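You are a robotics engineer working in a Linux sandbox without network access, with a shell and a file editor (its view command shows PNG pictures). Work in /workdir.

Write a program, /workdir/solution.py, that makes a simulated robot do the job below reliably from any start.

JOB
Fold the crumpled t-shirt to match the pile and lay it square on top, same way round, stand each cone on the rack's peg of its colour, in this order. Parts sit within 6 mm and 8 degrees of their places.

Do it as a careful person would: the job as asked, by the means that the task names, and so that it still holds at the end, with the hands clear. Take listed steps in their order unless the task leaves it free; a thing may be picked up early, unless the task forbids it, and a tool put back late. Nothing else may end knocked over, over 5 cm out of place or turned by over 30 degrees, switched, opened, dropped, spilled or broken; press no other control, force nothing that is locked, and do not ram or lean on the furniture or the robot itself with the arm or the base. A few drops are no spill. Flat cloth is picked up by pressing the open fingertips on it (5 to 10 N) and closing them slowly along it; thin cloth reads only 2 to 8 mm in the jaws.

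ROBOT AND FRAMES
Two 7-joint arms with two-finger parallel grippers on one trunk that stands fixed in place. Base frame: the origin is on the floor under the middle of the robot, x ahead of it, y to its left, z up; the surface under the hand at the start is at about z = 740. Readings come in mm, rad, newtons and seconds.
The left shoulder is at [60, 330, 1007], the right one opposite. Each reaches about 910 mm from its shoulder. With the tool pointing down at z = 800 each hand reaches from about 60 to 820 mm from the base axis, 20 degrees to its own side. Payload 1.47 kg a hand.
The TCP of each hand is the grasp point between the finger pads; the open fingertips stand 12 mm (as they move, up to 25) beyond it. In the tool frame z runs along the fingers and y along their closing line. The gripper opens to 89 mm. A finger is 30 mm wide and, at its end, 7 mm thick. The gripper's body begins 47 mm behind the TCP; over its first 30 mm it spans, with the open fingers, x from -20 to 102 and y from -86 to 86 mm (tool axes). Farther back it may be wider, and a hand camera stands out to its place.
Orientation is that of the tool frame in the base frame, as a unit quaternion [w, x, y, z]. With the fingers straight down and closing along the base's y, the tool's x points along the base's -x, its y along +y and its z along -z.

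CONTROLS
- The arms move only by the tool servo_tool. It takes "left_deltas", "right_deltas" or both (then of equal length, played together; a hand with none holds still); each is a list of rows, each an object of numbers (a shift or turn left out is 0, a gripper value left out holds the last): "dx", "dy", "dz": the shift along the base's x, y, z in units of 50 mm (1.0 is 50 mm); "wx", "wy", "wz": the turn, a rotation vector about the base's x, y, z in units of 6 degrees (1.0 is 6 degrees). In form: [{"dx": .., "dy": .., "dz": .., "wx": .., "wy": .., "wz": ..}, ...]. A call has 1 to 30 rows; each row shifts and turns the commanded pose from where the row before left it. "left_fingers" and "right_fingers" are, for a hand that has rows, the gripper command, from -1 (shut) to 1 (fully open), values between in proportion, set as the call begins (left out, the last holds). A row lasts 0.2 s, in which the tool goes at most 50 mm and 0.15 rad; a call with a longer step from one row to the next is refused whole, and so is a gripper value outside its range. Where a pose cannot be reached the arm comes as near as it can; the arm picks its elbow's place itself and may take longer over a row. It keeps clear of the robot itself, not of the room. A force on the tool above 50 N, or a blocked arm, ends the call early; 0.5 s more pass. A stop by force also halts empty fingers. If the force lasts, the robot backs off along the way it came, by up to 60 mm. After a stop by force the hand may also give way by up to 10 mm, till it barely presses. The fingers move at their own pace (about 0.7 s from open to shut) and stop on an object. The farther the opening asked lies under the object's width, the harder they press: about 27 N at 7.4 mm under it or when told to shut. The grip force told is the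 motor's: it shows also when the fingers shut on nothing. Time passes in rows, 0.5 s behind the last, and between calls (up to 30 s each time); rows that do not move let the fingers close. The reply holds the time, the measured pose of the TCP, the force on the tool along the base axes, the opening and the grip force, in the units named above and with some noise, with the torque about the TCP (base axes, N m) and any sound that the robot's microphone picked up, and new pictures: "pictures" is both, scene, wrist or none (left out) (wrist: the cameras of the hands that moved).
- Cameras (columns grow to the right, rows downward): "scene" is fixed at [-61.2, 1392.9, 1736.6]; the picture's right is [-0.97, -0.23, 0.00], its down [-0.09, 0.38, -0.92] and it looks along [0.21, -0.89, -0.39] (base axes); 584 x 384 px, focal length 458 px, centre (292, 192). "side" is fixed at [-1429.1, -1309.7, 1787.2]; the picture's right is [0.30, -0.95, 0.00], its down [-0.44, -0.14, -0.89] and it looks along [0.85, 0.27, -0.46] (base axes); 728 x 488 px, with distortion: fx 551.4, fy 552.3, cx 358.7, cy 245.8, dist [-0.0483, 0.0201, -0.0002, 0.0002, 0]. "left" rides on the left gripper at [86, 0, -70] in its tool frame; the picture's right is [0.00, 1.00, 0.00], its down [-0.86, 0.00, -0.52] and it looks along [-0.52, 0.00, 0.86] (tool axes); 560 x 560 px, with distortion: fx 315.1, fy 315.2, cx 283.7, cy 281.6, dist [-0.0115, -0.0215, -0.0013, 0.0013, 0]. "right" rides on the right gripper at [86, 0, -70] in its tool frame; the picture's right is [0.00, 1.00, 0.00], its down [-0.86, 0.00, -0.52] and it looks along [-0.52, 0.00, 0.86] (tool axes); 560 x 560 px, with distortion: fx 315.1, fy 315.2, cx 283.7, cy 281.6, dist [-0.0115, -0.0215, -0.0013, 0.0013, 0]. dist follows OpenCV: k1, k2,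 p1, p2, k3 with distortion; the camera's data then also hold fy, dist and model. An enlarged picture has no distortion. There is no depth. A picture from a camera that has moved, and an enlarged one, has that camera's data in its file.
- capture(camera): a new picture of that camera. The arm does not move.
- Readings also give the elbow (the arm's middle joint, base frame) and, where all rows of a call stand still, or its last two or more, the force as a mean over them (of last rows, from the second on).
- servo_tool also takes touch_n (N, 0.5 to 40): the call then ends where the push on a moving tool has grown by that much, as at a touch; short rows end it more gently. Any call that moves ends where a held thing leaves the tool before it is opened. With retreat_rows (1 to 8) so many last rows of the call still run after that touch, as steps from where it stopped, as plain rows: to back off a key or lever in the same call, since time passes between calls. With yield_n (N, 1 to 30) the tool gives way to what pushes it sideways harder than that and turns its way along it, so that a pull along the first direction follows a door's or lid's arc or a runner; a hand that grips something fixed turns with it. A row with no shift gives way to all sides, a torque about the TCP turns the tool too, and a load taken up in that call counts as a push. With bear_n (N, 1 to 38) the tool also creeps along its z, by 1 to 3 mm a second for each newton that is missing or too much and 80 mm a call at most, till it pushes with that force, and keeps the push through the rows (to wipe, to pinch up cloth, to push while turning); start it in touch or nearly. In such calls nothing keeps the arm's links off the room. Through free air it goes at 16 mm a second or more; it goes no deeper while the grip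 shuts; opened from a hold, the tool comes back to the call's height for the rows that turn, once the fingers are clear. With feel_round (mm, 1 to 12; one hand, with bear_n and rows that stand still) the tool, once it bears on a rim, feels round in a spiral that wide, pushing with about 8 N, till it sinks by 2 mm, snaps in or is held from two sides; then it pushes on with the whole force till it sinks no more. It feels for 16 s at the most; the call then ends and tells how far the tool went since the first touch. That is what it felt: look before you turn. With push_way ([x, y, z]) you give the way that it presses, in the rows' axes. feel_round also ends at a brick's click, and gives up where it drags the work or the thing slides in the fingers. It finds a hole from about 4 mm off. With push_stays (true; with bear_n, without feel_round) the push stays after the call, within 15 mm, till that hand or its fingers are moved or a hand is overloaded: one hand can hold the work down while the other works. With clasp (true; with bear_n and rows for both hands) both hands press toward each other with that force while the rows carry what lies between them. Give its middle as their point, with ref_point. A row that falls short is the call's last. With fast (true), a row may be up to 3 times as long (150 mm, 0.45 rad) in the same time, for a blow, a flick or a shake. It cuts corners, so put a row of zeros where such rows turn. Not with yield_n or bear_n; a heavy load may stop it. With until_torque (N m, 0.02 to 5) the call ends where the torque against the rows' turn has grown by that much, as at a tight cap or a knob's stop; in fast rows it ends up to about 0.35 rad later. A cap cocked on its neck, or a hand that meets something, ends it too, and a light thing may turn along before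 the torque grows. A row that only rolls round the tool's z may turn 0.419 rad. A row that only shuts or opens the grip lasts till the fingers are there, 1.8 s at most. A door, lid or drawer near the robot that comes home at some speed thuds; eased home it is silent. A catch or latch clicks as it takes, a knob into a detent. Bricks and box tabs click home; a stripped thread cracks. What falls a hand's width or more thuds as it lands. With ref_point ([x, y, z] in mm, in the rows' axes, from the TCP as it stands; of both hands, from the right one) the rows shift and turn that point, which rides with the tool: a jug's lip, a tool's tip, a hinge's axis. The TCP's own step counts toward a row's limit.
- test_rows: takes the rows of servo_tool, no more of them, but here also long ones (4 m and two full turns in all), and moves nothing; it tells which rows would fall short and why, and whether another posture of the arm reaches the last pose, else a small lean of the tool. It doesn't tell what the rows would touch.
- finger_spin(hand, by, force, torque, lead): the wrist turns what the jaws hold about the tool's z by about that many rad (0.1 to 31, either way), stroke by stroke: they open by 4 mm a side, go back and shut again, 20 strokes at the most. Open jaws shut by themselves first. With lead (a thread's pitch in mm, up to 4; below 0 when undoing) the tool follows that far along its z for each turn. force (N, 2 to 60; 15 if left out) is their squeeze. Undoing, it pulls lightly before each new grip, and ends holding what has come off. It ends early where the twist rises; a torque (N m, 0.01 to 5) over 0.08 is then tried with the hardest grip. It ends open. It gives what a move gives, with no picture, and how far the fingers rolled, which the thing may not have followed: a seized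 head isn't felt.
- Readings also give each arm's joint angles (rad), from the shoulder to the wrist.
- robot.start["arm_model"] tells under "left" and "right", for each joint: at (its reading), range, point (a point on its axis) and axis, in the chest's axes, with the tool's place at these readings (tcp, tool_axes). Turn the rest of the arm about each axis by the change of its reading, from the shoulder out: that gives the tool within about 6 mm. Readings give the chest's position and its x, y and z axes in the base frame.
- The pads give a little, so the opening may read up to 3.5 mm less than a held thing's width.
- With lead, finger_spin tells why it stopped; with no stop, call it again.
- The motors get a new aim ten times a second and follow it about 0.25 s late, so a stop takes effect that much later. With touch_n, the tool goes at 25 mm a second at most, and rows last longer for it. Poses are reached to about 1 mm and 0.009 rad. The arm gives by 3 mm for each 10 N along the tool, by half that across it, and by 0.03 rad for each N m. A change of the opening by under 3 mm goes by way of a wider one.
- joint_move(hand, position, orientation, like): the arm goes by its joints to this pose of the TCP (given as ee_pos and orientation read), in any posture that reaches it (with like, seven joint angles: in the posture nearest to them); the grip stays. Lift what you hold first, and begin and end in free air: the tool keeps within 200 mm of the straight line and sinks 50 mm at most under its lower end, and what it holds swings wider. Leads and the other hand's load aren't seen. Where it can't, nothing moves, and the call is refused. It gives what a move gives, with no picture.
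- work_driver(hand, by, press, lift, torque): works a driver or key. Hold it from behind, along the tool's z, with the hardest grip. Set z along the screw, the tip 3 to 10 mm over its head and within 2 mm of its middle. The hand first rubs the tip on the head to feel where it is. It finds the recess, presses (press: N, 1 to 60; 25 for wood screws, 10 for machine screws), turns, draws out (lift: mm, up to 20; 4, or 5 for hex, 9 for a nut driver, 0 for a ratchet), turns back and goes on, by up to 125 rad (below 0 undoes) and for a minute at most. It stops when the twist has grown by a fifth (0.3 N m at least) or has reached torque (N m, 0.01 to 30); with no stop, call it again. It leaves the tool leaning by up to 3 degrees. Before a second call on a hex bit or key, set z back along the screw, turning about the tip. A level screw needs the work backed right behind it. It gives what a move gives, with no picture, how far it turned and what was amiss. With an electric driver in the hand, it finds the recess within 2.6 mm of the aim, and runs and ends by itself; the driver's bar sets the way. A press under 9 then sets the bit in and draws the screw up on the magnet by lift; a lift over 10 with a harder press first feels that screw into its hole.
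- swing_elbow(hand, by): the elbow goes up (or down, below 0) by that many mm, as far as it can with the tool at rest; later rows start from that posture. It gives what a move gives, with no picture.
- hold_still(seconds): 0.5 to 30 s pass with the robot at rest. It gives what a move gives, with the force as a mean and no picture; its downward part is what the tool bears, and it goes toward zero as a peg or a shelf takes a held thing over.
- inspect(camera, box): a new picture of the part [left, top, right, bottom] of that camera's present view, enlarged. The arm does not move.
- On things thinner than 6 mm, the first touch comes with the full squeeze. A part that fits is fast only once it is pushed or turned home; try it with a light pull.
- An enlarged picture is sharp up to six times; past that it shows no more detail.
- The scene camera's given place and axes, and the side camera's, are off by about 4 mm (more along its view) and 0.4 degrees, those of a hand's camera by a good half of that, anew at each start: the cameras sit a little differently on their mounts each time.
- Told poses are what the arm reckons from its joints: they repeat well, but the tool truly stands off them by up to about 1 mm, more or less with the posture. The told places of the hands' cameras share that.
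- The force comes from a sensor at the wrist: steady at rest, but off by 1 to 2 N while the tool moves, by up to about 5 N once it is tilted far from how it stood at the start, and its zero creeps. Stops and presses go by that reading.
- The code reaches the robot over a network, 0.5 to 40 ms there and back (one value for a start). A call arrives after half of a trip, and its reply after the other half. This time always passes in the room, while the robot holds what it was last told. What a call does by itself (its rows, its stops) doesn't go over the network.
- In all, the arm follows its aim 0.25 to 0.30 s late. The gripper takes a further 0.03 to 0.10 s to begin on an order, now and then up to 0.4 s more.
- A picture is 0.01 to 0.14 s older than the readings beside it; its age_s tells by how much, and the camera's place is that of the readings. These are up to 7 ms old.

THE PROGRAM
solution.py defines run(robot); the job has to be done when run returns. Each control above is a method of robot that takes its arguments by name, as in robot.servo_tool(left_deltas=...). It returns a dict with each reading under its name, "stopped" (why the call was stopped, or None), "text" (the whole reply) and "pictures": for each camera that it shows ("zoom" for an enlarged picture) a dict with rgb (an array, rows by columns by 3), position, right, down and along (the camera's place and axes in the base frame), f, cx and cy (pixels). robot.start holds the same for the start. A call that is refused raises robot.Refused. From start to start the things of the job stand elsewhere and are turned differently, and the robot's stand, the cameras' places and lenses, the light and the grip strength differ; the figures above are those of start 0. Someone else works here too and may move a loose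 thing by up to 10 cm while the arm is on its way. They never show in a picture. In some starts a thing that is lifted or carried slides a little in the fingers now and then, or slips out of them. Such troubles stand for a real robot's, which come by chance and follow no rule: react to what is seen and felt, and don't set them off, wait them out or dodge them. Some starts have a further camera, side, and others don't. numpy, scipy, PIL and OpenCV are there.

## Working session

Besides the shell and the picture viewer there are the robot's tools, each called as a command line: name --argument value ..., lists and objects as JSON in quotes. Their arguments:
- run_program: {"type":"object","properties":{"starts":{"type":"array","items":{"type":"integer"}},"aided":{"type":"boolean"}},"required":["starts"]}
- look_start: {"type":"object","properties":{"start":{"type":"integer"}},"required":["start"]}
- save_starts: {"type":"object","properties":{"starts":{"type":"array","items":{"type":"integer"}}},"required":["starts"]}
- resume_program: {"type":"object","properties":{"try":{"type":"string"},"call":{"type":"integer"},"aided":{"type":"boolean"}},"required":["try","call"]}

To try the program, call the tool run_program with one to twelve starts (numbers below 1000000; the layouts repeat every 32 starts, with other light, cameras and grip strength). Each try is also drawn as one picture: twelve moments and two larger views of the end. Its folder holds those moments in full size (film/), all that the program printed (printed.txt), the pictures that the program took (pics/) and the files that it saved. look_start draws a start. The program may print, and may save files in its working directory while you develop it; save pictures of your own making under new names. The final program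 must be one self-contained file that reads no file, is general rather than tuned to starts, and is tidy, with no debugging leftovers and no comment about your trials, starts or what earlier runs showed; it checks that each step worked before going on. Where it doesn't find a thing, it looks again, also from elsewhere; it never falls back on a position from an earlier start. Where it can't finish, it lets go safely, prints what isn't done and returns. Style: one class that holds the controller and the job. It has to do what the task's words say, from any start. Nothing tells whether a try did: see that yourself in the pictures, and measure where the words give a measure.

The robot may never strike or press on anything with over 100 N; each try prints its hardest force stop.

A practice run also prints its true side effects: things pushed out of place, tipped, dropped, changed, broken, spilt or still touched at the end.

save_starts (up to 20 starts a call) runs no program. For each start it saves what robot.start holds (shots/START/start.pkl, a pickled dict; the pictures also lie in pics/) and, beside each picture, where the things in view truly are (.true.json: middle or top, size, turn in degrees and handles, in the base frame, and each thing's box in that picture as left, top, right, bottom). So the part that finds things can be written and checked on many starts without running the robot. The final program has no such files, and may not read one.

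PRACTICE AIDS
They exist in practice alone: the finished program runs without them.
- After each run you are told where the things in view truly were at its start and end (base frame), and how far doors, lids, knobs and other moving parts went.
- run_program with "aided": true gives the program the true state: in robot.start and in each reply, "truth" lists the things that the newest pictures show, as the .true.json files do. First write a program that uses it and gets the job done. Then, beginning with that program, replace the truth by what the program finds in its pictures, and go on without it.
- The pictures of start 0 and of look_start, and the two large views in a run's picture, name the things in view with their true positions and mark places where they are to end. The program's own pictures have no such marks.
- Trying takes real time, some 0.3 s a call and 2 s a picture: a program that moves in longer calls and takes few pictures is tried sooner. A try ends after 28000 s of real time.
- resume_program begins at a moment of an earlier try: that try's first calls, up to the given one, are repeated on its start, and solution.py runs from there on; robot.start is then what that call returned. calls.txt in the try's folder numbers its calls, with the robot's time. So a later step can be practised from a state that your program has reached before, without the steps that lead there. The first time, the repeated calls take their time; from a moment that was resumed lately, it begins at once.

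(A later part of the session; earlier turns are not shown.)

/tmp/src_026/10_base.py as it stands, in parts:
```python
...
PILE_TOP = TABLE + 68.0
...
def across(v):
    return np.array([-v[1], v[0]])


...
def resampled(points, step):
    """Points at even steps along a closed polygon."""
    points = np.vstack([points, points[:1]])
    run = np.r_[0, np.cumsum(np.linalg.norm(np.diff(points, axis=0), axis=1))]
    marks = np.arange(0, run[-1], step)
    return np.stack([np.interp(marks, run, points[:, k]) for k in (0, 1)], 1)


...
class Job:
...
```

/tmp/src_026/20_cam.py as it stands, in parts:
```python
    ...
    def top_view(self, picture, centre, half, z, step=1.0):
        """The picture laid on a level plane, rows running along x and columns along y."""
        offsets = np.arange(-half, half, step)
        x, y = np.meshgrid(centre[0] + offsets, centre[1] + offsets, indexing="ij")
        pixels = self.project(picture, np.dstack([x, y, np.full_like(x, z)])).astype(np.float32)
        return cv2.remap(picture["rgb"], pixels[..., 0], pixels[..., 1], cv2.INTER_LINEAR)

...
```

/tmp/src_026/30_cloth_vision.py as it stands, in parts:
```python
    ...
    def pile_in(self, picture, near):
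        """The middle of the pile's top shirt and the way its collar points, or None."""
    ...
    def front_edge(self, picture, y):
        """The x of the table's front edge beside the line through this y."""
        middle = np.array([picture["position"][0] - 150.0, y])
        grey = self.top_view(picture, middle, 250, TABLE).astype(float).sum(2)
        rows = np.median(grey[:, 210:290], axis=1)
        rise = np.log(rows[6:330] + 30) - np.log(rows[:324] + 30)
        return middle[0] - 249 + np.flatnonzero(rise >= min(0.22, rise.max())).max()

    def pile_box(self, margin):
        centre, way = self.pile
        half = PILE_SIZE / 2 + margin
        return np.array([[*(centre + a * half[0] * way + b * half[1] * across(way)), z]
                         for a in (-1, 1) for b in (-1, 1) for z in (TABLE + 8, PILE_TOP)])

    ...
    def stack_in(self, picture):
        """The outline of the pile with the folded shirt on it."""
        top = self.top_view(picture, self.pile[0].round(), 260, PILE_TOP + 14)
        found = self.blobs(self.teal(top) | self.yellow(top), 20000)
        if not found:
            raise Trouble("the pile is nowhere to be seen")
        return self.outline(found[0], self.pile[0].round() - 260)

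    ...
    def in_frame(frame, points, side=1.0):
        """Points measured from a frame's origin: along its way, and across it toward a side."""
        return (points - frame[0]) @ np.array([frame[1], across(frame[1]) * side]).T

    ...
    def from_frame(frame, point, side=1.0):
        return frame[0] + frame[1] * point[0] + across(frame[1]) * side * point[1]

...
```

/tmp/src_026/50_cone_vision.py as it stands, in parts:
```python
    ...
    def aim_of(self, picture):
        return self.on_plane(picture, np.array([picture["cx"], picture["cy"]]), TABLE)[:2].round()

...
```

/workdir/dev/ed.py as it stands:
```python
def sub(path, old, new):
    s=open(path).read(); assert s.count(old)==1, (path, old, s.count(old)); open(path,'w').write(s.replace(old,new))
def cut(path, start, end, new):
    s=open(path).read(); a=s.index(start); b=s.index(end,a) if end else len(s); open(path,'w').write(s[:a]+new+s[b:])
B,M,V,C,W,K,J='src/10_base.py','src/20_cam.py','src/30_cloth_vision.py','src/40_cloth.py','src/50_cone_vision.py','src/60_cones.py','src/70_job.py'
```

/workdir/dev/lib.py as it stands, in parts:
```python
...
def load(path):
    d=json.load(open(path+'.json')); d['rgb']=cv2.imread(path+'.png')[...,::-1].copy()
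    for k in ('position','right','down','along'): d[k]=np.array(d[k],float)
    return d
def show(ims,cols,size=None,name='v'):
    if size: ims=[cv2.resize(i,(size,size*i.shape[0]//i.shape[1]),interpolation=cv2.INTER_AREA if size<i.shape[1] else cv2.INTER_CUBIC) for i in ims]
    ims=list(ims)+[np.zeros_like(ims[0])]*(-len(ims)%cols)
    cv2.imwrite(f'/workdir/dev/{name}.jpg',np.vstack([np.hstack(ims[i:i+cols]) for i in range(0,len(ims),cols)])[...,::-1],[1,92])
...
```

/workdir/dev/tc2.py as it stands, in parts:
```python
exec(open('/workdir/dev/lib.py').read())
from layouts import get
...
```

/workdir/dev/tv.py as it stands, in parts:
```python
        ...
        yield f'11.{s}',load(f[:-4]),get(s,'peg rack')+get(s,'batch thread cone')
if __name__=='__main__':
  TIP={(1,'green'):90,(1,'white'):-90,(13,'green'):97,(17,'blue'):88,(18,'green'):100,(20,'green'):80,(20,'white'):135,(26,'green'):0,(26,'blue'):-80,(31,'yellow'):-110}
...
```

run_program --starts '[193,195,198,199,208,212,213,215,217,218,220,223]'

```text
start 193: the program ran to its end; ended at 1617 s after 819 calls; force stops 0; side effects: none; picture: runs/026_start193/film.png
truly, at the start (base frame, mm): teal t-shirt middle [686.0, 506.0, 772.0], its own corners (two of the hem, then the upper outer ends) [[607.0, 517.0, 741.0], [680.0, 511.0, 741.0], [715.0, 399.0, 741.0], [647.0, 592.0, 741.0]], the middle of its top edge [763.0, 467.0, 745.0], 21% lying open; peg rack middle [551.0, -276.0, 768.0], turned -137.0 degrees; batch thread cone middle [236.0, -291.0, 786.0], turned 62.0 degrees; batch thread cone middle [270.0, -145.0, 782.0], turned -52.0 degrees; batch thread cone middle [311.0, -154.0, 756.0], turned 4.0 degrees; batch thread cone middle [364.0, -531.0, 782.0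], turned 146.0 degrees; batch thread cone middle [279.0, -499.0, 755.0], turned 179.0 degrees; thread board middle [317.0, -325.0, 743.0], turned -90.0 degrees; folded teal t-shirt middle [360.0, 468.0, 798.0], turned -85.0 degrees; folded teal t-shirt middle [366.0, 467.0, 777.0], turned -84.0 degrees; folded teal t-shirt middle [364.0, 469.0, 756.0], turned -86.0 degrees; t-shirt board middle [364.0, 468.0, 743.0], turned -85.0 degrees
truly, at the end (base frame, mm): teal t-shirt middle [352.0, 460.0, 823.0], its own corners (two of the hem, then the upper outer ends) [[429.0, 506.0, 815.0], [425.0, 430.0, 818.0], [418.0, 400.0, 819.0], [378.0, 459.0, 820.0]], the middle of its top edge [467.0, 471.0, 810.0], 28% lying open; peg rack middle [551.0, -276.0, 768.0], turned -137.0 degrees; batch thread cone middle [627.0, -250.0, 798.0], turned -97.0 degrees; batch thread cone middle [573.0, -301.0, 798.0], turned -53.0 degrees; batch thread cone middle [520.0, -349.0, 798.0], turned -105.0 degrees; batch thread cone middle [553.0, -228.0, 798.0], turned 121.0 degrees; batch thread cone middle [503.0, -279.0, 798.0], turned -155.0 degrees; folded teal t-shirt middle [360.0, 469.0, 798.0], turned -85.0 degrees; folded teal t-shirt middle [366.0, 467.0, 777.0], turned -84.0 degrees; elastic spindle middle [387.0, -690.0, 768.0], turned -90.0 degrees; folded teal t-shirt middle [364.0, 469.0, 756.0], turned -86.0 degrees; t-shirt board middle [364.0, 468.0, 743.0], turned -85.0 degrees; hemmed pair of shorts middle [582.0, -625.0, 771.0], its own corners (two of the hem, then the upper outer ends) [[567.0, -607.0, 741.0], [569.0, -689.0, 741.0], [633.0, -685.0, 743.0], [634.0, -564.0, 742.0]], the middle of its top edge [644.0, -623.0, 741.0], 16% lying open
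Trying again: the white cone got away
Trying again: the white cone got away
Trying again: the white cone got away

start 195: the program ran to its end; ended at 1954 s after 1161 calls; force stops 0; side effects: none; picture: runs/026_start195/film.png
truly, at the start (base frame, mm): teal t-shirt middle [767.0, 377.0, 772.0], its own corners (two of the hem, then the upper outer ends) [[693.0, 348.0, 741.0], [759.0, 378.0, 741.0], [844.0, 299.0, 741.0], [691.0, 433.0, 741.0]], the middle of its top edge [854.0, 382.0, 745.0], 21% lying open; peg rack middle [618.0, -419.0, 768.0], turned 56.0 degrees; batch thread cone middle [434.0, -639.0, 782.0], turned 30.0 degrees; batch thread cone middle [356.0, -228.0, 782.0], turned -114.0 degrees; batch thread cone middle [308.0, -400.0, 782.0], turned -22.0 degrees; batch thread cone middle [417.0, -413.0, 788.0], turned 73.0 degrees; batch thread cone middle [520.0, -639.0, 782.0], turned -143.0 degrees; thread board middle [417.0, -425.0, 743.0], turned -90.0 degrees; folded teal t-shirt middle [473.0, 330.0, 798.0], turned -93.0 degrees; folded teal t-shirt middle [476.0, 321.0, 777.0], turned -92.0 degrees; folded teal t-shirt middle [478.0, 330.0, 756.0], turned -95.0 degrees; t-shirt board middle [477.0, 328.0, 743.0], turned -94.0 degrees
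truly, at the end (base frame, mm): teal t-shirt middle [619.0, 59.0, 752.0], its own corners (two of the hem, then the upper outer ends) [[577.0, -136.0, 744.0], [603.0, -156.0, 742.0], [584.0, 79.0, 755.0], [543.0, 187.0, 749.0]], the middle of its top edge [686.0, 158.0, 747.0], 57% lying open; peg rack middle [618.0, -419.0, 768.0], turned 56.0 degrees; batch thread cone middle [551.0, -459.0, 798.0], turned 31.0 degrees; batch thread cone middle [591.0, -400.0, 798.0], turned -106.0 degrees; batch thread cone middle [632.0, -341.0, 798.0], turned -22.0 degrees; batch thread cone middle [624.0, -467.0, 798.0], turned 56.0 degrees; batch thread cone middle [665.0, -406.0, 798.0], turned -144.0 degrees; thread board middle [417.0, -425.0, 743.0], turned -90.0 degrees; elastic spindle middle [487.0, -790.0, 768.0], turned -90.0 degrees; folded teal t-shirt middle [486.0, 348.0, 798.0], turned -95.0 degrees
Trying again: the cloth was not caught
Trying again: the cloth was not caught
Trying again: the cloth was not caught
Trying again: the cloth was not caught
Trying again: the cloth was not caught
Trying again: the cloth was not caught
Trying again: the cloth was not caught
Trying again: the cloth was not caught
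Trying again: the cloth was not caught
Trying again: the cloth was not caught
Trying again: the cloth was not caught
Trying again: the cloth was not caught
Trying again: the cloth was not caught
Trying again: the cloth was not caught
Trying again: the cloth was not caught
Trying again: the cloth was not caught
Trying again: the cloth was not caught
Not done: the t-shirt does not lie neatly folded on the pile.

start 198: the program ran to its end; ended at 452 s after 253 calls; force stops 0; side effects: none; picture: runs/026_start198/film.png
truly, at the start (base frame, mm): teal t-shirt middle [745.0, 177.0, 772.0], its own corners (two of the hem, then the upper outer ends) [[666.0, 184.0, 741.0], [739.0, 182.0, 741.0], [780.0, 72.0, 741.0], [702.0, 261.0, 741.0]], the middle of its top edge [825.0, 143.0, 745.0], 21% lying open; peg rack middle [674.0, -616.0, 768.0], turned 49.0 degrees; batch thread cone middle [380.0, -427.0, 782.0], turned 67.0 degrees; batch thread cone middle [341.0, -743.0, 782.0], turned 179.0 degrees; batch thread cone middle [449.0, -793.0, 782.0], turned 58.0 degrees; batch thread cone middle [471.0, -710.0, 788.0], turned -147.0 degrees; batch thread cone middle [479.0, -527.0, 788.0], turned 135.0 degrees; thread board middle [424.0, -622.0, 743.0], turned -93.0 degrees; folded teal t-shirt middle [469.0, 159.0, 798.0], turned -97.0 degrees; folded teal t-shirt middle [471.0, 147.0, 777.0], turned -95.0 degrees; folded teal t-shirt middle [473.0, 158.0, 756.0], turned -98.0 degrees; t-shirt board middle [473.0, 157.0, 743.0], turned -97.0 degrees
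truly, at the end (base frame, mm): teal t-shirt middle [455.0, 157.0, 823.0], its own corners (two of the hem, then the upper outer ends) [[548.0, 181.0, 816.0], [537.0, 113.0, 819.0], [458.0, 119.0, 817.0], [461.0, 177.0, 829.0]], the middle of its top edge [560.0, 150.0, 810.0], 26% lying open; peg rack middle [674.0, -616.0, 768.0], turned 49.0 degrees; batch thread cone middle [603.0, -651.0, 798.0], turned 63.0 degrees; batch thread cone middle [650.0, -595.0, 798.0], turned 179.0 degrees; batch thread cone middle [696.0, -541.0, 798.0], turned 118.0 degrees; batch thread cone middle [675.0, -665.0, 798.0], turned -163.0 degrees; batch thread cone middle [722.0, -611.0, 798.0], turned 135.0 degrees; thread board middle [424.0, -623.0, 743.0], turned -93.0 degrees

start 199: the program ran to its end; ended at 673 s after 387 calls; force stops 0; side effects: none; picture: runs/026_start199/film.png
truly, at the start (base frame, mm): teal t-shirt middle [737.0, 424.0, 772.0], its own corners (two of the hem, then the upper outer ends) [[659.0, 440.0, 741.0], [732.0, 429.0, 741.0], [760.0, 316.0, 741.0], [703.0, 513.0, 741.0]], the middle of its top edge [813.0, 381.0, 745.0], 20% lying open; peg rack middle [570.0, -395.0, 768.0], turned -66.0 degrees; batch thread cone middle [292.0, -486.0, 787.0], turned -49.0 degrees; batch thread cone middle [337.0, -597.0, 782.0], turned -5.0 degrees; batch thread cone middle [403.0, -388.0, 788.0], turned 56.0 degrees; batch thread cone middle [494.0, -232.0, 782.0], turned 41.0 degrees; batch thread cone middle [259.0, -322.0, 782.0], turned 127.0 degrees; thread board middle [367.0, -425.0, 743.0], turned -90.0 degrees; folded teal t-shirt middle [393.0, 326.0, 798.0], turned -92.0 degrees; folded teal t-shirt middle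 [396.0, 319.0, 777.0], turned -90.0 degrees; folded teal t-shirt middle [397.0, 326.0, 756.0], turned -93.0 degrees; t-shirt board middle [397.0, 325.0, 743.0], turned -92.0 degrees; hemmed pair of shorts middle [631.0, -726.0, 771.0], its own corners (two of the hem, then the upper outer ends) [[617.0, -707.0, 741.0], [619.0, -790.0, 741.0], [683.0, -786.0, 743.0], [684.0, -665.0, 742.0]], the middle of its top edge [694.0, -723.0, 741.0], 16% lying open
truly, at the end (base frame, mm): teal t-shirt middle [382.0, 327.0, 826.0], its own corners (two of the hem, then the upper outer ends) [[460.0, 352.0, 816.0], [446.0, 299.0, 813.0], [403.0, 311.0, 825.0], [411.0, 362.0, 829.0]], the middle of its top edge [490.0, 315.0, 810.0], 26% lying open; peg rack middle [570.0, -395.0, 768.0], turned -66.0 degrees; batch thread cone middle [572.0, -316.0, 798.0], turned -150.0 degrees; batch thread cone middle [600.0, -384.0, 798.0], turned -23.0 degrees; batch thread cone middle [628.0, -449.0, 798.0], turned 57.0 degrees; batch thread cone middle [526.0, -375.0, 798.0], turned 17.0 degrees; batch thread cone middle [554.0, -442.0, 798.0], turned 124.0 degrees; thread board middle [367.0, -425.0, 743.0], turned -90.0 degrees; elastic spindle middle [437.0, -790.0, 768.0], turned -90.0 degrees; folded teal t-shirt middle [393.0, 326.0, 798.0], turned -91.0 degrees

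start 208: the program ran to its end; ended at 853 s after 456 calls; force stops 0; side effects: none; picture: runs/026_start208/film.png
truly, at the start (base frame, mm): teal t-shirt middle [749.0, 454.0, 772.0], its own corners (two of the hem, then the upper outer ends) [[670.0, 459.0, 741.0], [743.0, 459.0, 741.0], [786.0, 350.0, 741.0], [704.0, 537.0, 741.0]], the middle of its top edge [829.0, 422.0, 745.0], 20% lying open; peg rack middle [673.0, -367.0, 768.0], turned -75.0 degrees; batch thread cone middle [347.0, -212.0, 782.0], turned 96.0 degrees; batch thread cone middle [436.0, -601.0, 782.0], turned -76.0 degrees; batch thread cone middle [503.0, -275.0, 782.0], turned -154.0 degrees; batch thread cone middle [412.0, -460.0, 788.0], turned 115.0 degrees; batch thread cone middle [324.0, -459.0, 782.0], turned 140.0 degrees; thread board middle [417.0, -425.0, 743.0], turned -90.0 degrees; folded teal t-shirt middle [464.0, 365.0, 798.0], turned -77.0 degrees; folded teal t-shirt middle [471.0, 363.0, 777.0], turned -76.0 degrees; folded teal t-shirt middle [469.0, 366.0, 756.0], turned -78.0 degrees; t-shirt board middle [469.0, 365.0, 743.0], turned -77.0 degrees
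truly, at the end (base frame, mm): teal t-shirt middle [459.0, 360.0, 824.0], its own corners (two of the hem, then the upper outer ends) [[527.0, 418.0, 814.0], [537.0, 353.0, 820.0], [487.0, 322.0, 828.0], [478.0, 357.0, 815.0]], the middle of its top edge [558.0, 377.0, 810.0], 28% lying open; peg rack middle [673.0, -367.0, 768.0], turned -75.0 degrees; batch thread cone middle [683.0, -290.0, 798.0], turned 96.0 degrees; batch thread cone middle [704.0, -359.0, 798.0], turned -17.0 degrees; batch thread cone middle [722.0, -428.0, 798.0], turned -154.0 degrees; batch thread cone middle [634.0, -341.0, 798.0], turned 98.0 degrees; batch thread cone middle [651.0, -411.0, 798.0], turned 140.0 degrees; thread board middle [417.0, -425.0, 743.0], turned -90.0 degrees; folded teal t-shirt middle [464.0, 365.0, 798.0], turned -77.0 degrees; elastic spindle middle [487.0, -790.0, 768.0], turned -90.0 degrees; folded teal t-shirt middle [471.0, 363.0, 777.0], turned -76.0 degrees

start 212: the program ran to its end; ended at 612 s after 354 calls; force stops 0; side effects: none; picture: runs/026_start212/film.png
truly, at the start (base frame, mm): teal t-shirt middle [793.0, 303.0, 772.0], its own corners (two of the hem, then the upper outer ends) [[719.0, 274.0, 741.0], [785.0, 304.0, 741.0], [871.0, 225.0, 741.0], [717.0, 359.0, 741.0]], the middle of its top edge [880.0, 307.0, 745.0], 20% lying open; peg rack middle [609.0, -540.0, 768.0], turned -69.0 degrees; batch thread cone middle [362.0, -486.0, 788.0], turned 9.0 degrees; batch thread cone middle [325.0, -570.0, 782.0], turned -148.0 degrees; batch thread cone middle [458.0, -350.0, 757.0], turned -10.0 degrees; batch thread cone middle [415.0, -569.0, 788.0], turned -102.0 degrees; batch thread cone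 middle [308.0, -368.0, 755.0], turned -122.0 degrees; folded teal t-shirt middle [456.0, 241.0, 798.0], turned -81.0 degrees; folded teal t-shirt middle [462.0, 240.0, 777.0], turned -80.0 degrees; folded teal t-shirt middle [461.0, 242.0, 756.0], turned -82.0 degrees; thread board middle [417.0, -525.0, 743.0], turned -90.0 degrees; t-shirt board middle [461.0, 240.0, 743.0], turned -81.0 degrees; elastic spindle middle [487.0, -890.0, 768.0], turned -90.0 degrees
truly, at the end (base frame, mm): teal t-shirt middle [441.0, 238.0, 824.0], its own corners (two of the hem, then the upper outer ends) [[514.0, 289.0, 816.0], [529.0, 192.0, 817.0], [448.0, 202.0, 817.0], [470.0, 260.0, 813.0]], the middle of its top edge [550.0, 254.0, 810.0], 28% lying open; peg rack middle [609.0, -540.0, 768.0], turned -69.0 degrees; batch thread cone middle [614.0, -462.0, 798.0], turned 79.0 degrees; batch thread cone middle [639.0, -528.0, 798.0], turned -147.0 degrees; batch thread cone middle [665.0, -594.0, 798.0], turned -69.0 degrees; batch thread cone middle [565.0, -518.0, 798.0], turned -102.0 degrees; batch thread cone middle [593.0, -586.0, 798.0], turned 22.0 degrees; thread board middle [417.0, -525.0, 743.0], turned -90.0 degrees

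start 213: the program ran to its end; ended at 687 s after 396 calls; force stops 3, the hardest at 50 N; side effects: none; picture: runs/026_start213/film.png
truly, at the start (base frame, mm): teal t-shirt middle [689.0, 522.0, 772.0], its own corners (two of the hem, then the upper outer ends) [[610.0, 529.0, 741.0], [683.0, 527.0, 741.0], [723.0, 417.0, 741.0], [646.0, 606.0, 741.0]], the middle of its top edge [769.0, 487.0, 745.0], 20% lying open; peg rack middle [601.0, -131.0, 768.0], turned -77.0 degrees; batch thread cone middle [546.0, -392.0, 782.0], turned -65.0 degrees; batch thread cone middle [457.0, -458.0, 782.0], turned -85.0 degrees; batch thread cone middle [423.0, -124.0, 782.0], turned 63.0 degrees; batch thread cone middle [410.0, -216.0, 788.0], turned 144.0 degrees; batch thread cone middle [308.0, -51.0, 782.0], turned 56.0 degrees; thread board middle [367.0, -275.0, 743.0], turned -90.0 degrees; folded teal t-shirt middle [421.0, 486.0, 798.0], turned -77.0 degrees; folded teal t-shirt middle [428.0, 485.0, 777.0], turned -76.0 degrees; folded teal t-shirt middle [426.0, 488.0, 756.0], turned -79.0 degrees; t-shirt board middle [426.0, 486.0, 743.0], turned -77.0 degrees
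truly, at the end (base frame, mm): teal t-shirt middle [404.0, 487.0, 824.0], its own corners (two of the hem, then the upper outer ends) [[482.0, 516.0, 810.0], [469.0, 475.0, 815.0], [417.0, 474.0, 825.0], [419.0, 551.0, 818.0]], the middle of its top edge [510.0, 515.0, 810.0], 27% lying open; peg rack middle [601.0, -130.0, 768.0], turned -77.0 degrees; batch thread cone middle [614.0, -53.0, 798.0], turned -65.0 degrees; batch thread cone middle [634.0, -123.0, 798.0], turned -119.0 degrees; batch thread cone middle [646.0, -194.0, 798.0], turned 59.0 degrees; batch thread cone middle [563.0, -103.0, 798.0], turned 144.0 degrees; batch thread cone middle [577.0, -174.0, 798.0], turned 100.0 degrees; folded teal t-shirt middle [423.0, 491.0, 798.0], turned -79.0 degrees; folded teal t-shirt middle [429.0, 490.0, 777.0], turned -77.0 degrees; elastic spindle middle [437.0, -640.0, 768.0], turned -90.0 degrees; folded teal t-shirt middle [427.0, 493.0, 756.0], turned -80.0 degrees; t-shirt board middle [427.0, 492.0, 743.0], turned -79.0 degrees; stock thread cone middle [320.0, -1030.0, 1205.0], turned 90.0 degrees; stock thread cone middle [205.0, -1030.0, 1205.0], turned -170.0 degrees
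Trying again: the white cone missed its peg

start 215: the program ran to its end; ended at 506 s after 291 calls; force stops 0; side effects: none; picture: runs/026_start215/film.png
truly, at the start (base frame, mm): teal t-shirt middle [773.0, 370.0, 772.0], its own corners (two of the hem, then the upper outer ends) [[694.0, 379.0, 741.0], [767.0, 374.0, 741.0], [803.0, 264.0, 741.0], [732.0, 455.0, 741.0]], the middle of its top edge [851.0, 332.0, 745.0], 21% lying open; peg rack middle [645.0, -312.0, 768.0], turned -78.0 degrees; batch thread cone middle [335.0, -484.0, 786.0], turned -92.0 degrees; batch thread cone middle [498.0, -261.0, 782.0], turned -108.0 degrees; batch thread cone middle [349.0, -598.0, 782.0], turned -127.0 degrees; batch thread cone middle [403.0, -494.0, 788.0], turned 161.0 degrees; batch thread cone middle [477.0, -367.0, 788.0], turned 113.0 degrees; folded teal t-shirt middle [465.0, 323.0, 798.0], turned -100.0 degrees; folded teal t-shirt middle [466.0, 308.0, 777.0], turned -99.0 degrees; folded teal t-shirt middle [469.0, 322.0, 756.0], turned -102.0 degrees; t-shirt board middle [469.0, 321.0, 743.0], turned -100.0 degrees; elastic spindle middle [487.0, -790.0, 768.0], turned -90.0 degrees; thread board middle [417.0, -425.0, 743.0], turned -90.0 degrees
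truly, at the end (base frame, mm): teal t-shirt middle [439.0, 319.0, 824.0], its own corners (two of the hem, then the upper outer ends) [[523.0, 331.0, 821.0], [520.0, 251.0, 816.0], [419.0, 298.0, 813.0], [434.0, 345.0, 814.0]], the middle of its top edge [548.0, 295.0, 812.0], 27% lying open; peg rack middle [645.0, -312.0, 768.0], turned -78.0 degrees; batch thread cone middle [661.0, -236.0, 798.0], turned -96.0 degrees; batch thread cone middle [676.0, -306.0, 798.0], turned -122.0 degrees; batch thread cone middle [692.0, -376.0, 798.0], turned -161.0 degrees; batch thread cone middle [606.0, -284.0, 798.0], turned 126.0 degrees; batch thread cone middle [621.0, -356.0, 798.0], turned 113.0 degrees; thread board middle [417.0, -425.0, 743.0], turned -90.0 degrees; elastic spindle middle [487.0, -790.0, 768.0], turned -90.0 degrees

start 217: the program ran to its end; ended at 559 s after 317 calls; force stops 0; side effects: none; picture: runs/026_start217/film.png
truly, at the start (base frame, mm): teal t-shirt middle [758.0, 377.0, 772.0], its own corners (two of the hem, then the upper outer ends) [[679.0, 378.0, 741.0], [752.0, 381.0, 741.0], [801.0, 276.0, 741.0], [709.0, 458.0, 741.0]], the middle of its top edge [841.0, 349.0, 745.0], 21% lying open; peg rack middle [556.0, -339.0, 768.0], turned 3.0 degrees; batch thread cone middle [370.0, -597.0, 786.0], turned -12.0 degrees; batch thread cone middle [282.0, -257.0, 782.0], turned -129.0 degrees; batch thread cone middle [381.0, -328.0, 782.0], turned 7.0 degrees; batch thread cone middle [485.0, -655.0, 782.0], turned -16.0 degrees; batch thread cone middle [554.0, -512.0, 782.0], turned 69.0 degrees; folded teal t-shirt middle [411.0, 290.0, 798.0], turned -93.0 degrees; folded teal t-shirt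 middle [415.0, 282.0, 777.0], turned -91.0 degrees; folded teal t-shirt middle [416.0, 290.0, 756.0], turned -94.0 degrees; t-shirt board middle [416.0, 289.0, 743.0], turned -93.0 degrees; thread board middle [367.0, -475.0, 743.0], turned -90.0 degrees
truly, at the end (base frame, mm): teal t-shirt middle [401.0, 291.0, 824.0], its own corners (two of the hem, then the upper outer ends) [[477.0, 311.0, 818.0], [474.0, 229.0, 822.0], [368.0, 246.0, 818.0], [439.0, 331.0, 819.0]], the middle of its top edge [506.0, 274.0, 810.0], 26% lying open; peg rack middle [556.0, -339.0, 768.0], turned 3.0 degrees; batch thread cone middle [482.0, -311.0, 798.0], turned -11.0 degrees; batch thread cone middle [553.0, -306.0, 798.0], turned -128.0 degrees; batch thread cone middle [628.0, -304.0, 798.0], turned 10.0 degrees; batch thread cone middle [522.0, -372.0, 798.0], turned -23.0 degrees; batch thread cone middle [594.0, -367.0, 798.0], turned 87.0 degrees; thread board middle [367.0, -475.0, 743.0], turned -90.0 degrees; elastic spindle middle [437.0, -840.0, 768.0], turned -90.0 degrees

start 218: the program ran to its end; ended at 533 s after 312 calls; force stops 0; side effects: none; picture: runs/026_start218/film.png
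truly, at the start (base frame, mm): teal t-shirt middle [760.0, 421.0, 772.0], its own corners (two of the hem, then the upper outer ends) [[685.0, 445.0, 741.0], [755.0, 426.0, 741.0], [771.0, 311.0, 741.0], [737.0, 512.0, 741.0]], the middle of its top edge [830.0, 369.0, 745.0], 20% lying open; peg rack middle [639.0, -305.0, 768.0], turned -65.0 degrees; batch thread cone middle [385.0, -389.0, 788.0], turned 90.0 degrees; batch thread cone middle [631.0, -520.0, 782.0], turned -55.0 degrees; batch thread cone middle [549.0, -429.0, 756.0], turned 83.0 degrees; batch thread cone middle [397.0, -598.0, 756.0], turned -174.0 degrees; batch thread cone middle [378.0, -334.0, 788.0], turned -80.0 degrees; thread board middle [417.0, -425.0, 743.0], turned -90.0 degrees; folded teal t-shirt middle [452.0, 369.0, 798.0], turned -84.0 degrees; folded teal t-shirt middle [458.0, 368.0, 777.0], turned -83.0 degrees
truly, at the end (base frame, mm): teal t-shirt middle [441.0, 369.0, 824.0], its own corners (two of the hem, then the upper outer ends) [[531.0, 415.0, 813.0], [535.0, 348.0, 815.0], [456.0, 304.0, 818.0], [422.0, 412.0, 818.0]], the middle of its top edge [548.0, 380.0, 820.0], 27% lying open; peg rack middle [639.0, -305.0, 768.0], turned -65.0 degrees; batch thread cone middle [637.0, -224.0, 798.0], turned 158.0 degrees; batch thread cone middle [668.0, -291.0, 798.0], turned -56.0 degrees; batch thread cone middle [698.0, -357.0, 798.0], turned 124.0 degrees; batch thread cone middle [595.0, -286.0, 798.0], turned -82.0 degrees; batch thread cone middle [625.0, -352.0, 798.0], turned -28.0 degrees; folded teal t-shirt middle [452.0, 369.0, 798.0], turned -84.0 degrees; thread board middle [417.0, -425.0, 743.0], turned -90.0 degrees; elastic spindle middle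 [487.0, -790.0, 768.0], turned -90.0 degrees; folded teal t-shirt middle [458.0, 368.0, 777.0], turned -83.0 degrees

start 220: the program ran to its end; ended at 578 s after 328 calls; force stops 0; side effects: none; picture: runs/026_start220/film.png
truly, at the start (base frame, mm): teal t-shirt middle [707.0, 592.0, 772.0], its own corners (two of the hem, then the upper outer ends) [[631.0, 568.0, 741.0], [699.0, 594.0, 741.0], [779.0, 509.0, 741.0], [634.0, 653.0, 741.0]], the middle of its top edge [793.0, 591.0, 745.0], 21% lying open; peg rack middle [607.0, -252.0, 768.0], turned -154.0 degrees; batch thread cone middle [348.0, -216.0, 788.0], turned 84.0 degrees; batch thread cone middle [262.0, -357.0, 782.0], turned -76.0 degrees; batch thread cone middle [313.0, -85.0, 782.0], turned 167.0 degrees; batch thread cone middle [476.0, -450.0, 782.0], turned -29.0 degrees; batch thread cone middle [493.0, -319.0, 764.0], turned 70.0 degrees; thread board middle [373.0, -286.0, 743.0], turned -93.0 degrees
truly, at the end (base frame, mm): teal t-shirt middle [417.0, 503.0, 824.0], its own corners (two of the hem, then the upper outer ends) [[493.0, 524.0, 823.0], [489.0, 482.0, 818.0], [448.0, 442.0, 819.0], [456.0, 526.0, 817.0]], the middle of its top edge [525.0, 525.0, 810.0], 26% lying open; peg rack middle [607.0, -252.0, 768.0], turned -154.0 degrees; batch thread cone middle [686.0, -249.0, 798.0], turned 83.0 degrees; batch thread cone middle [622.0, -281.0, 798.0], turned -51.0 degrees; batch thread cone middle [556.0, -312.0, 798.0], turned -158.0 degrees; batch thread cone middle [625.0, -209.0, 798.0], turned -30.0 degrees; batch thread cone middle [560.0, -238.0, 798.0], turned 52.0 degrees; folded teal t-shirt middle [426.0, 507.0, 798.0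], turned -85.0 degrees; folded teal t-shirt middle [432.0, 506.0, 777.0], turned -84.0 degrees; elastic spindle middle [437.0, -640.0, 768.0], turned -90.0 degrees; folded teal t-shirt middle [430.0, 508.0, 756.0], turned -86.0 degrees; t-shirt board middle [430.0, 506.0, 743.0], turned -85.0 degrees; stock thread cone middle [320.0, -1030.0, 1205.0], turned 90.0 degrees; stock thread cone middle [205.0, -1030.0, 1205.0], turned -170.0 degrees

start 223: the program ran to its end; ended at 656 s after 364 calls; force stops 0; side effects: none; picture: runs/026_start223/film.png
truly, at the start (base frame, mm): teal t-shirt middle [707.0, 526.0, 772.0], its own corners (two of the hem, then the upper outer ends) [[628.0, 533.0, 741.0], [701.0, 531.0, 741.0], [742.0, 421.0, 741.0], [664.0, 610.0, 741.0]], the middle of its top edge [787.0, 491.0, 745.0], 21% lying open; peg rack middle [601.0, -380.0, 768.0], turned -150.0 degrees; batch thread cone middle [503.0, -142.0, 782.0], turned 155.0 degrees; batch thread cone middle [297.0, -490.0, 757.0], turned 146.0 degrees; batch thread cone middle [365.0, -340.0, 788.0], turned 97.0 degrees; batch thread cone middle [434.0, -492.0, 782.0], turned -25.0 degrees; batch thread cone middle [323.0, -135.0, 782.0], turned 145.0 degrees; thread board middle [367.0, -325.0, 743.0], turned -90.0 degrees; folded teal t-shirt middle [403.0, 436.0, 798.0], turned -96.0 degrees; folded teal t-shirt middle [406.0, 425.0, 777.0], turned -95.0 degrees; folded teal t-shirt middle [408.0, 436.0, 756.0], turned -98.0 degrees; t-shirt board middle [408.0, 435.0, 743.0], turned -96.0 degrees
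truly, at the end (base frame, mm): teal t-shirt middle [389.0, 431.0, 824.0], its own corners (two of the hem, then the upper outer ends) [[486.0, 467.0, 813.0], [473.0, 363.0, 828.0], [390.0, 369.0, 823.0], [411.0, 500.0, 819.0]], the middle of its top edge [493.0, 419.0, 814.0], 26% lying open; peg rack middle [601.0, -380.0, 768.0], turned -150.0 degrees; batch thread cone middle [679.0, -371.0, 798.0], turned 155.0 degrees; batch thread cone middle [617.0, -406.0, 798.0], turned 5.0 degrees; batch thread cone middle [553.0, -442.0, 798.0], turned 141.0 degrees; batch thread cone middle [617.0, -333.0, 798.0], turned -25.0 degrees; batch thread cone middle [552.0, -369.0, 798.0], turned 145.0 degrees; folded teal t-shirt middle [403.0, 436.0, 798.0], turned -96.0 degrees; elastic spindle middle [437.0, -690.0, 768.0], turned -90.0 degrees; folded teal t-shirt middle [406.0, 425.0, 777.0], turned -95.0 degrees; folded teal t-shirt middle [408.0, 436.0, 756.0], turned -98.0 degrees; t-shirt board middle [408.0, 435.0, 743.0], turned -96.0 degrees
```

```bash
cd /workdir && cat > dev/story.py <<'EOF'
"""python3 dev/story.py end RUNPREFIX | story RUN size [first last]"""
exec(open('/workdir/dev/lib.py').read())
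def setup(run):
    j=Job.__new__(Job); files=sorted((f[:-5] for f in glob.glob(run+'/pics/*_left.json')),key=lambda f:int(os.path.basename(f).split('_')[0]))[1:]
    p=load(files[1]); j.pile=j.pile_in(p,j.aim_of(p)); j.edge=j.front_edge(p,j.pile[0][1]-200); j.lane=j.pile_box(0)[:,1].min()-250
    j.times={int(l.split()[0]):float(l.split()[1]) for l in open(run+'/calls.txt')}
    return j,files
def label(im,t):
    im=np.ascontiguousarray(im); cv2.putText(im,t,(4,22),0,0.7,(255,0,0),2); return im
if __name__=='__main__':
  if sys.argv[1]=='end':
    ims=[]
    for run in sorted(glob.glob('runs/'+sys.argv[2]+'*')):
        j,files=setup(run); p=load(files[-1])
        for f in files[::-1][1:4]:
            q=load(f)
            if np.linalg.norm(q['position']-p['position'])<30: j.pile=j.pile_in(q,j.pile[0].round()) or j.pile; break
        top=j.top_view(p,j.pile[0].round(),150,PILE_TOP+14,0.75).copy()
        for m in j.from_frame(j.pile,(0,0))+resampled(np.array([[-114.5,-94.5],[-114.5,94.5],[114.5,94.5],[114.5,-94.5]]),10)@np.array([j.pile[1],across(j.pile[1])]):
            cv2.circle(top,tuple(((m-j.pile[0].round()+150)/0.75)[::-1].astype(int).tolist()),1,(255,0,0))
        f=j.in_frame(j.pile,j.stack_in(p)); print(run,len(files),f.min(0).round(),f.max(0).round(),np.ptp(f,axis=0).round())
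        ims.append(label(top[::-1,::-1],run[-3:]))
    show(ims,4)
  else:
    run=sys.argv[2]; j,files=setup(run); ims=[]
    a,b=(int(x) for x in sys.argv[4:6]) if len(sys.argv)>4 else (0,9999)
    for f in files[2:]:
        n=int(os.path.basename(f).split('_')[0]); p=load(f)
        if not a<=n<=b or (np.linalg.norm(j.aim_of(p)[1]-j.pile[0][1])<25 and len(sys.argv)<7): continue
        ims.append(label(j.top_view(p,np.array([j.edge+270,j.lane+60]).round(),380,743,2.0)[::-1,::-1],'%d t%d'%(n,j.times[n])))
    size=int(sys.argv[3]); show(ims,1700//size,size); print(len(ims),j.pile,j.edge,j.lane)
EOF
python3 dev/story.py end 026_
```

```text
runs/026_start193 50 [-110. -109.] [121.  91.] [230. 200.]
runs/026_start195 17 [-98. -99.] [118. 106.] [216. 205.]
runs/026_start198 6 [-115.  -92.] [106.  95.] [221. 187.]
runs/026_start199 6 [-112.  -92.] [106.  92.] [218. 184.]
runs/026_start208 9 [-105.  -96.] [115. 102.] [220. 199.]
runs/026_start212 6 [-118. -101.] [104.  91.] [222. 192.]
runs/026_start213 19 [-116. -100.] [108.  96.] [224. 196.]
runs/026_start215 6 [-120. -107.] [102.  89.] [222. 196.]
runs/026_start217 6 [-108.  -96.] [108.  92.] [217. 188.]
runs/026_start218 13 [-113. -104.] [110.  97.] [224. 201.]
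runs/026_start220 15 [-112.  -88.] [108.  94.] [220. 182.]
runs/026_start223 15 [-114. -107.] [103.  90.] [217. 197.]
```

View /workdir/dev/v.jpg

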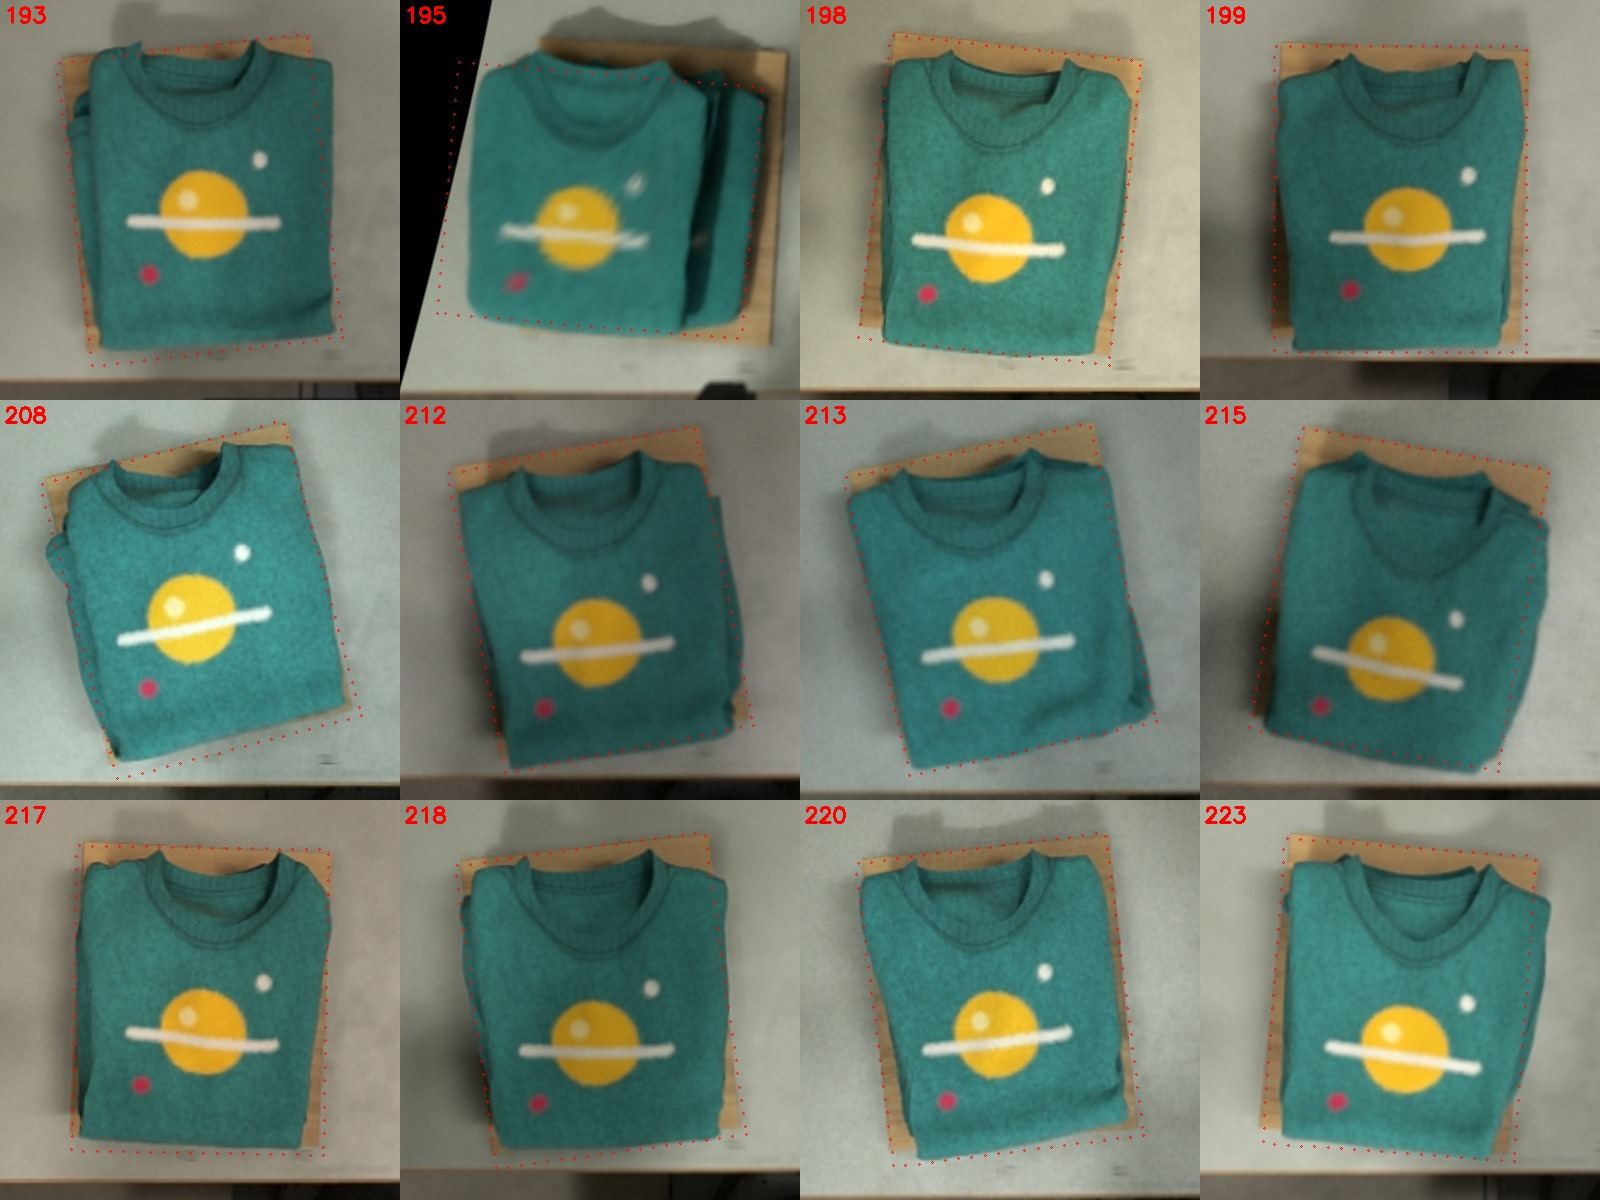

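```bash
cd /workdir && ls runs/026_start198/pics | grep png | tr '\n' ' '; echo; ls runs/026_start195/pics | grep png | tr '\n' ' '; echo; grep -c capture runs/026_start195/calls.txt runs/026_start198/calls.txt; du -sh runs; df -h /workdir | tail -1; ls runs/026_start195 runs/026_start195/film; python3 dev/story.py story runs/026_start195 340 0 9999 all
```

```text
000_left.png 000_right.png 000_scene.png 000_side.png 002_left.png 004_left.png 007_right.png 009_right.png 011_right.png 014_right.png 016_right.png 018_right.png 021_right.png 023_right.png 040_right.png 043_left.png 045_left.png 061_right.png 081_right.png 100_right.png 123_right.png 147_right.png 164_left.png 167_right.png 182_left.png 184_right.png 186_right.png 195_right.png 205_right.png 208_right.png 216_right.png 227_right.png 229_right.png 238_right.png 248_right.png 251_right.png 259_right.png 270_right.png 272_right.png 281_right.png 291_right.png 
000_left.png 000_right.png 000_scene.png 000_side.png 002_left.png 005_left.png 007_right.png 010_right.png 012_right.png 014_right.png 017_right.png 019_right.png 022_right.png 024_right.png 027_right.png 044_right.png 047_right.png 049_left.png 052_left.png 068_right.png 095_right.png 1011_right.png 1026_right.png 1043_right.png 1058_right.png 1061_right.png 1074_right.png 1076_right.png 1089_right.png 1091_right.png 1107_right.png 1125_right.png 1127_right.png 1135_right.png 1145_right.png 1147_right.png 1155_right.png 115_right.png 1165_right.png 1168_right.png 1176_right.png 1186_right.png 1188_right.png 1196_right.png 1206_right.png 1208_right.png 1210_right.png 1212_right.png 1220_right.png 1230_right.png 136_right.png 164_right.png 177_right.png 196_right.png 212_left.png 214_right.png 228_left.png 230_left.png 248_left.png 252_right.png 267_right.png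 290_right.png 305_right.png 341_right.png 344_left.png 346_right.png 359_right.png 375_right.png 388_right.png 414_right.png 440_right.png 466_right.png 492_right.png 516_left.png 518_left.png 530_right.png 545_right.png 559_right.png 583_right.png 607_right.png 631_right.png 654_right.png 679_left.png 681_left.png 692_right.png 709_right.png 722_right.png 737_right.png 762_right.png 788_right.png 813_right.png 838_left.png 840_left.png 861_right.png 876_right.png 890_right.png 902_right.png 926_right.png 949_right.png 976_right.png 991_right.png 993_left.png 995_left.png 
runs/026_start195/calls.txt:99
runs/026_start198/calls.txt:37
3.0G	runs
/dev/vda        252G  4.8G   77G   6% /
runs/026_start195:
calls.txt
film
film.png
pics
printed.txt
solution.py

runs/026_start195/film:
00_0s.png
01_46s.png
02_107s.png
03_170s.png
04_270s.png
05_423s.png
06_652s.png
07_805s.png
08_994s.png
09_1231s.png
10_1596s.png
11_1954s.png
15 (array([470.65402222, 328.36865234]), array([ 0.99962275, -0.02746559])) 299.8 -19.240507270789237
```

View /workdir/dev/v.jpg

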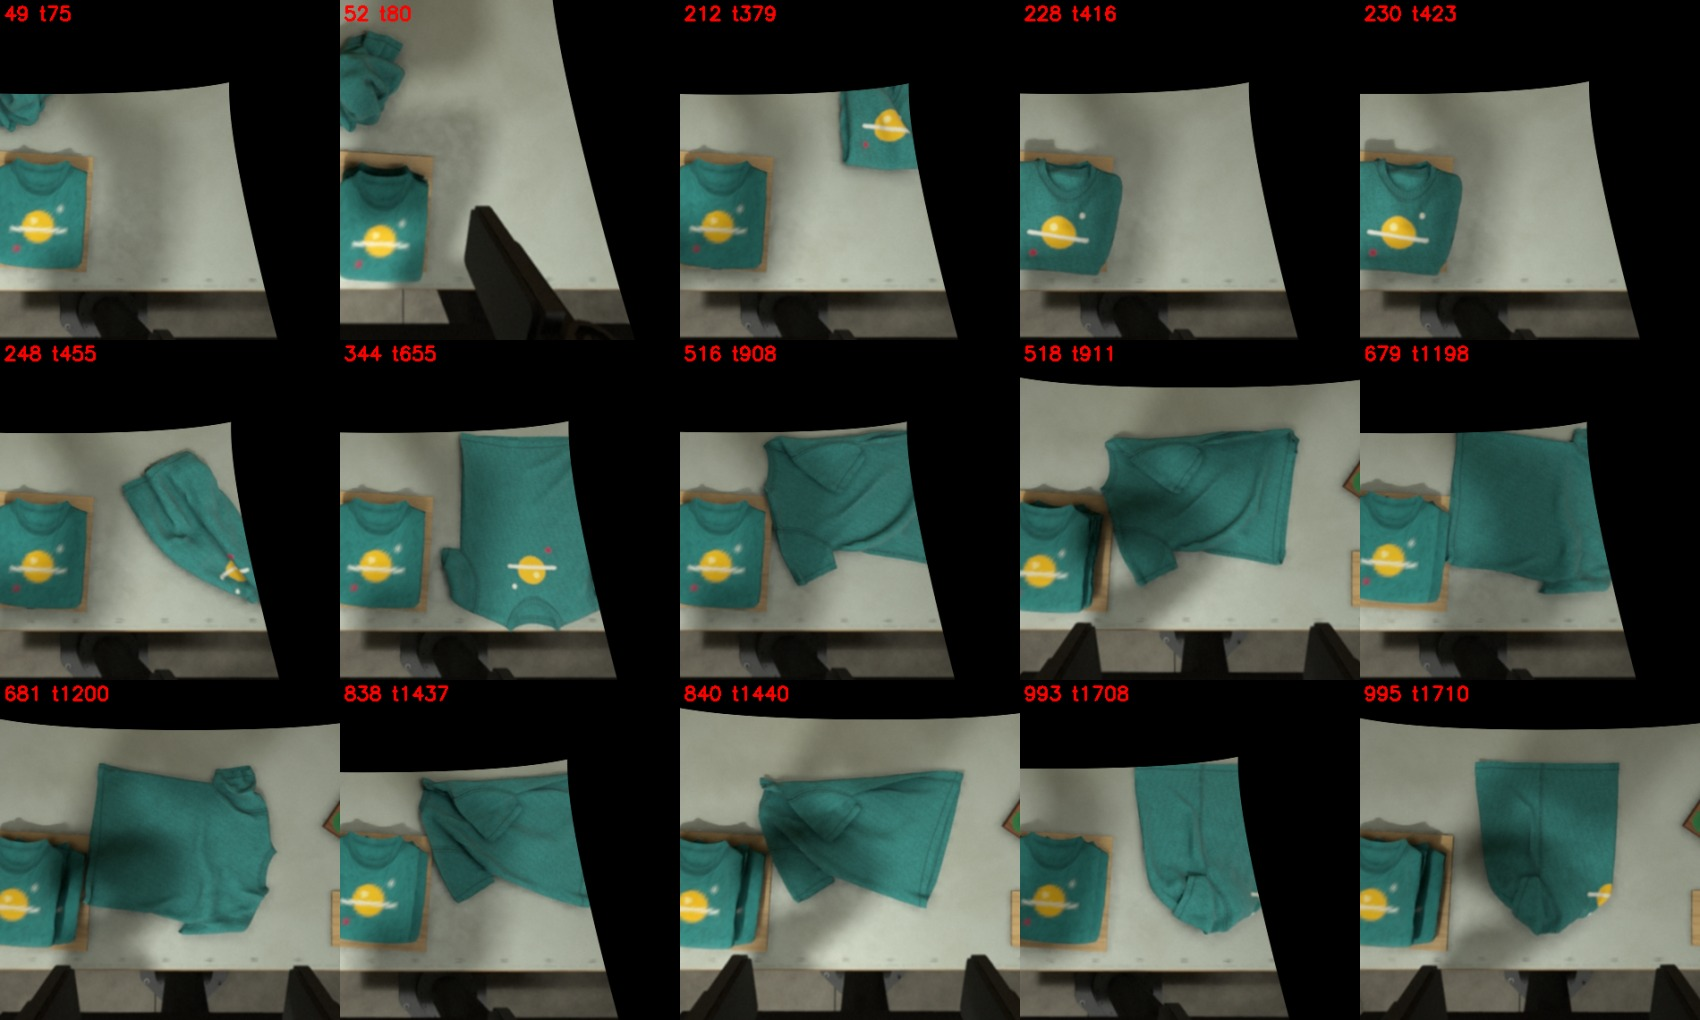

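```bash
cd /workdir && python3 - <<'EOF'
exec(open('dev/ed.py').read())
sub('dev/story.py',"""    for f in files[2:]:
        n=int(os.path.basename(f).split('_')[0]); p=load(f)
        if not a<=n<=b or (np.linalg.norm(j.aim_of(p)[1]-j.pile[0][1])<25 and len(sys.argv)<7): continue""","""    for f in sorted((f[:-5] for f in glob.glob(run+'/pics/*t.json')),key=lambda f:int(os.path.basename(f).split('_')[0]))[4:]:
        n=int(os.path.basename(f).split('_')[0]); p=load(f)
        if not a<=n<=b or p['position'][2]<1200 or p['position'][1]<j.lane-150 or (np.linalg.norm(j.aim_of(p)[1]-j.pile[0][1])<25 and len(sys.argv)<7): continue""")
EOF
python3 dev/story.py story runs/026_start195 212 60 1060
```

```text
51 (array([470.65402222, 328.36865234]), array([ 0.99962275, -0.02746559])) 299.8 -19.240507270789237
```

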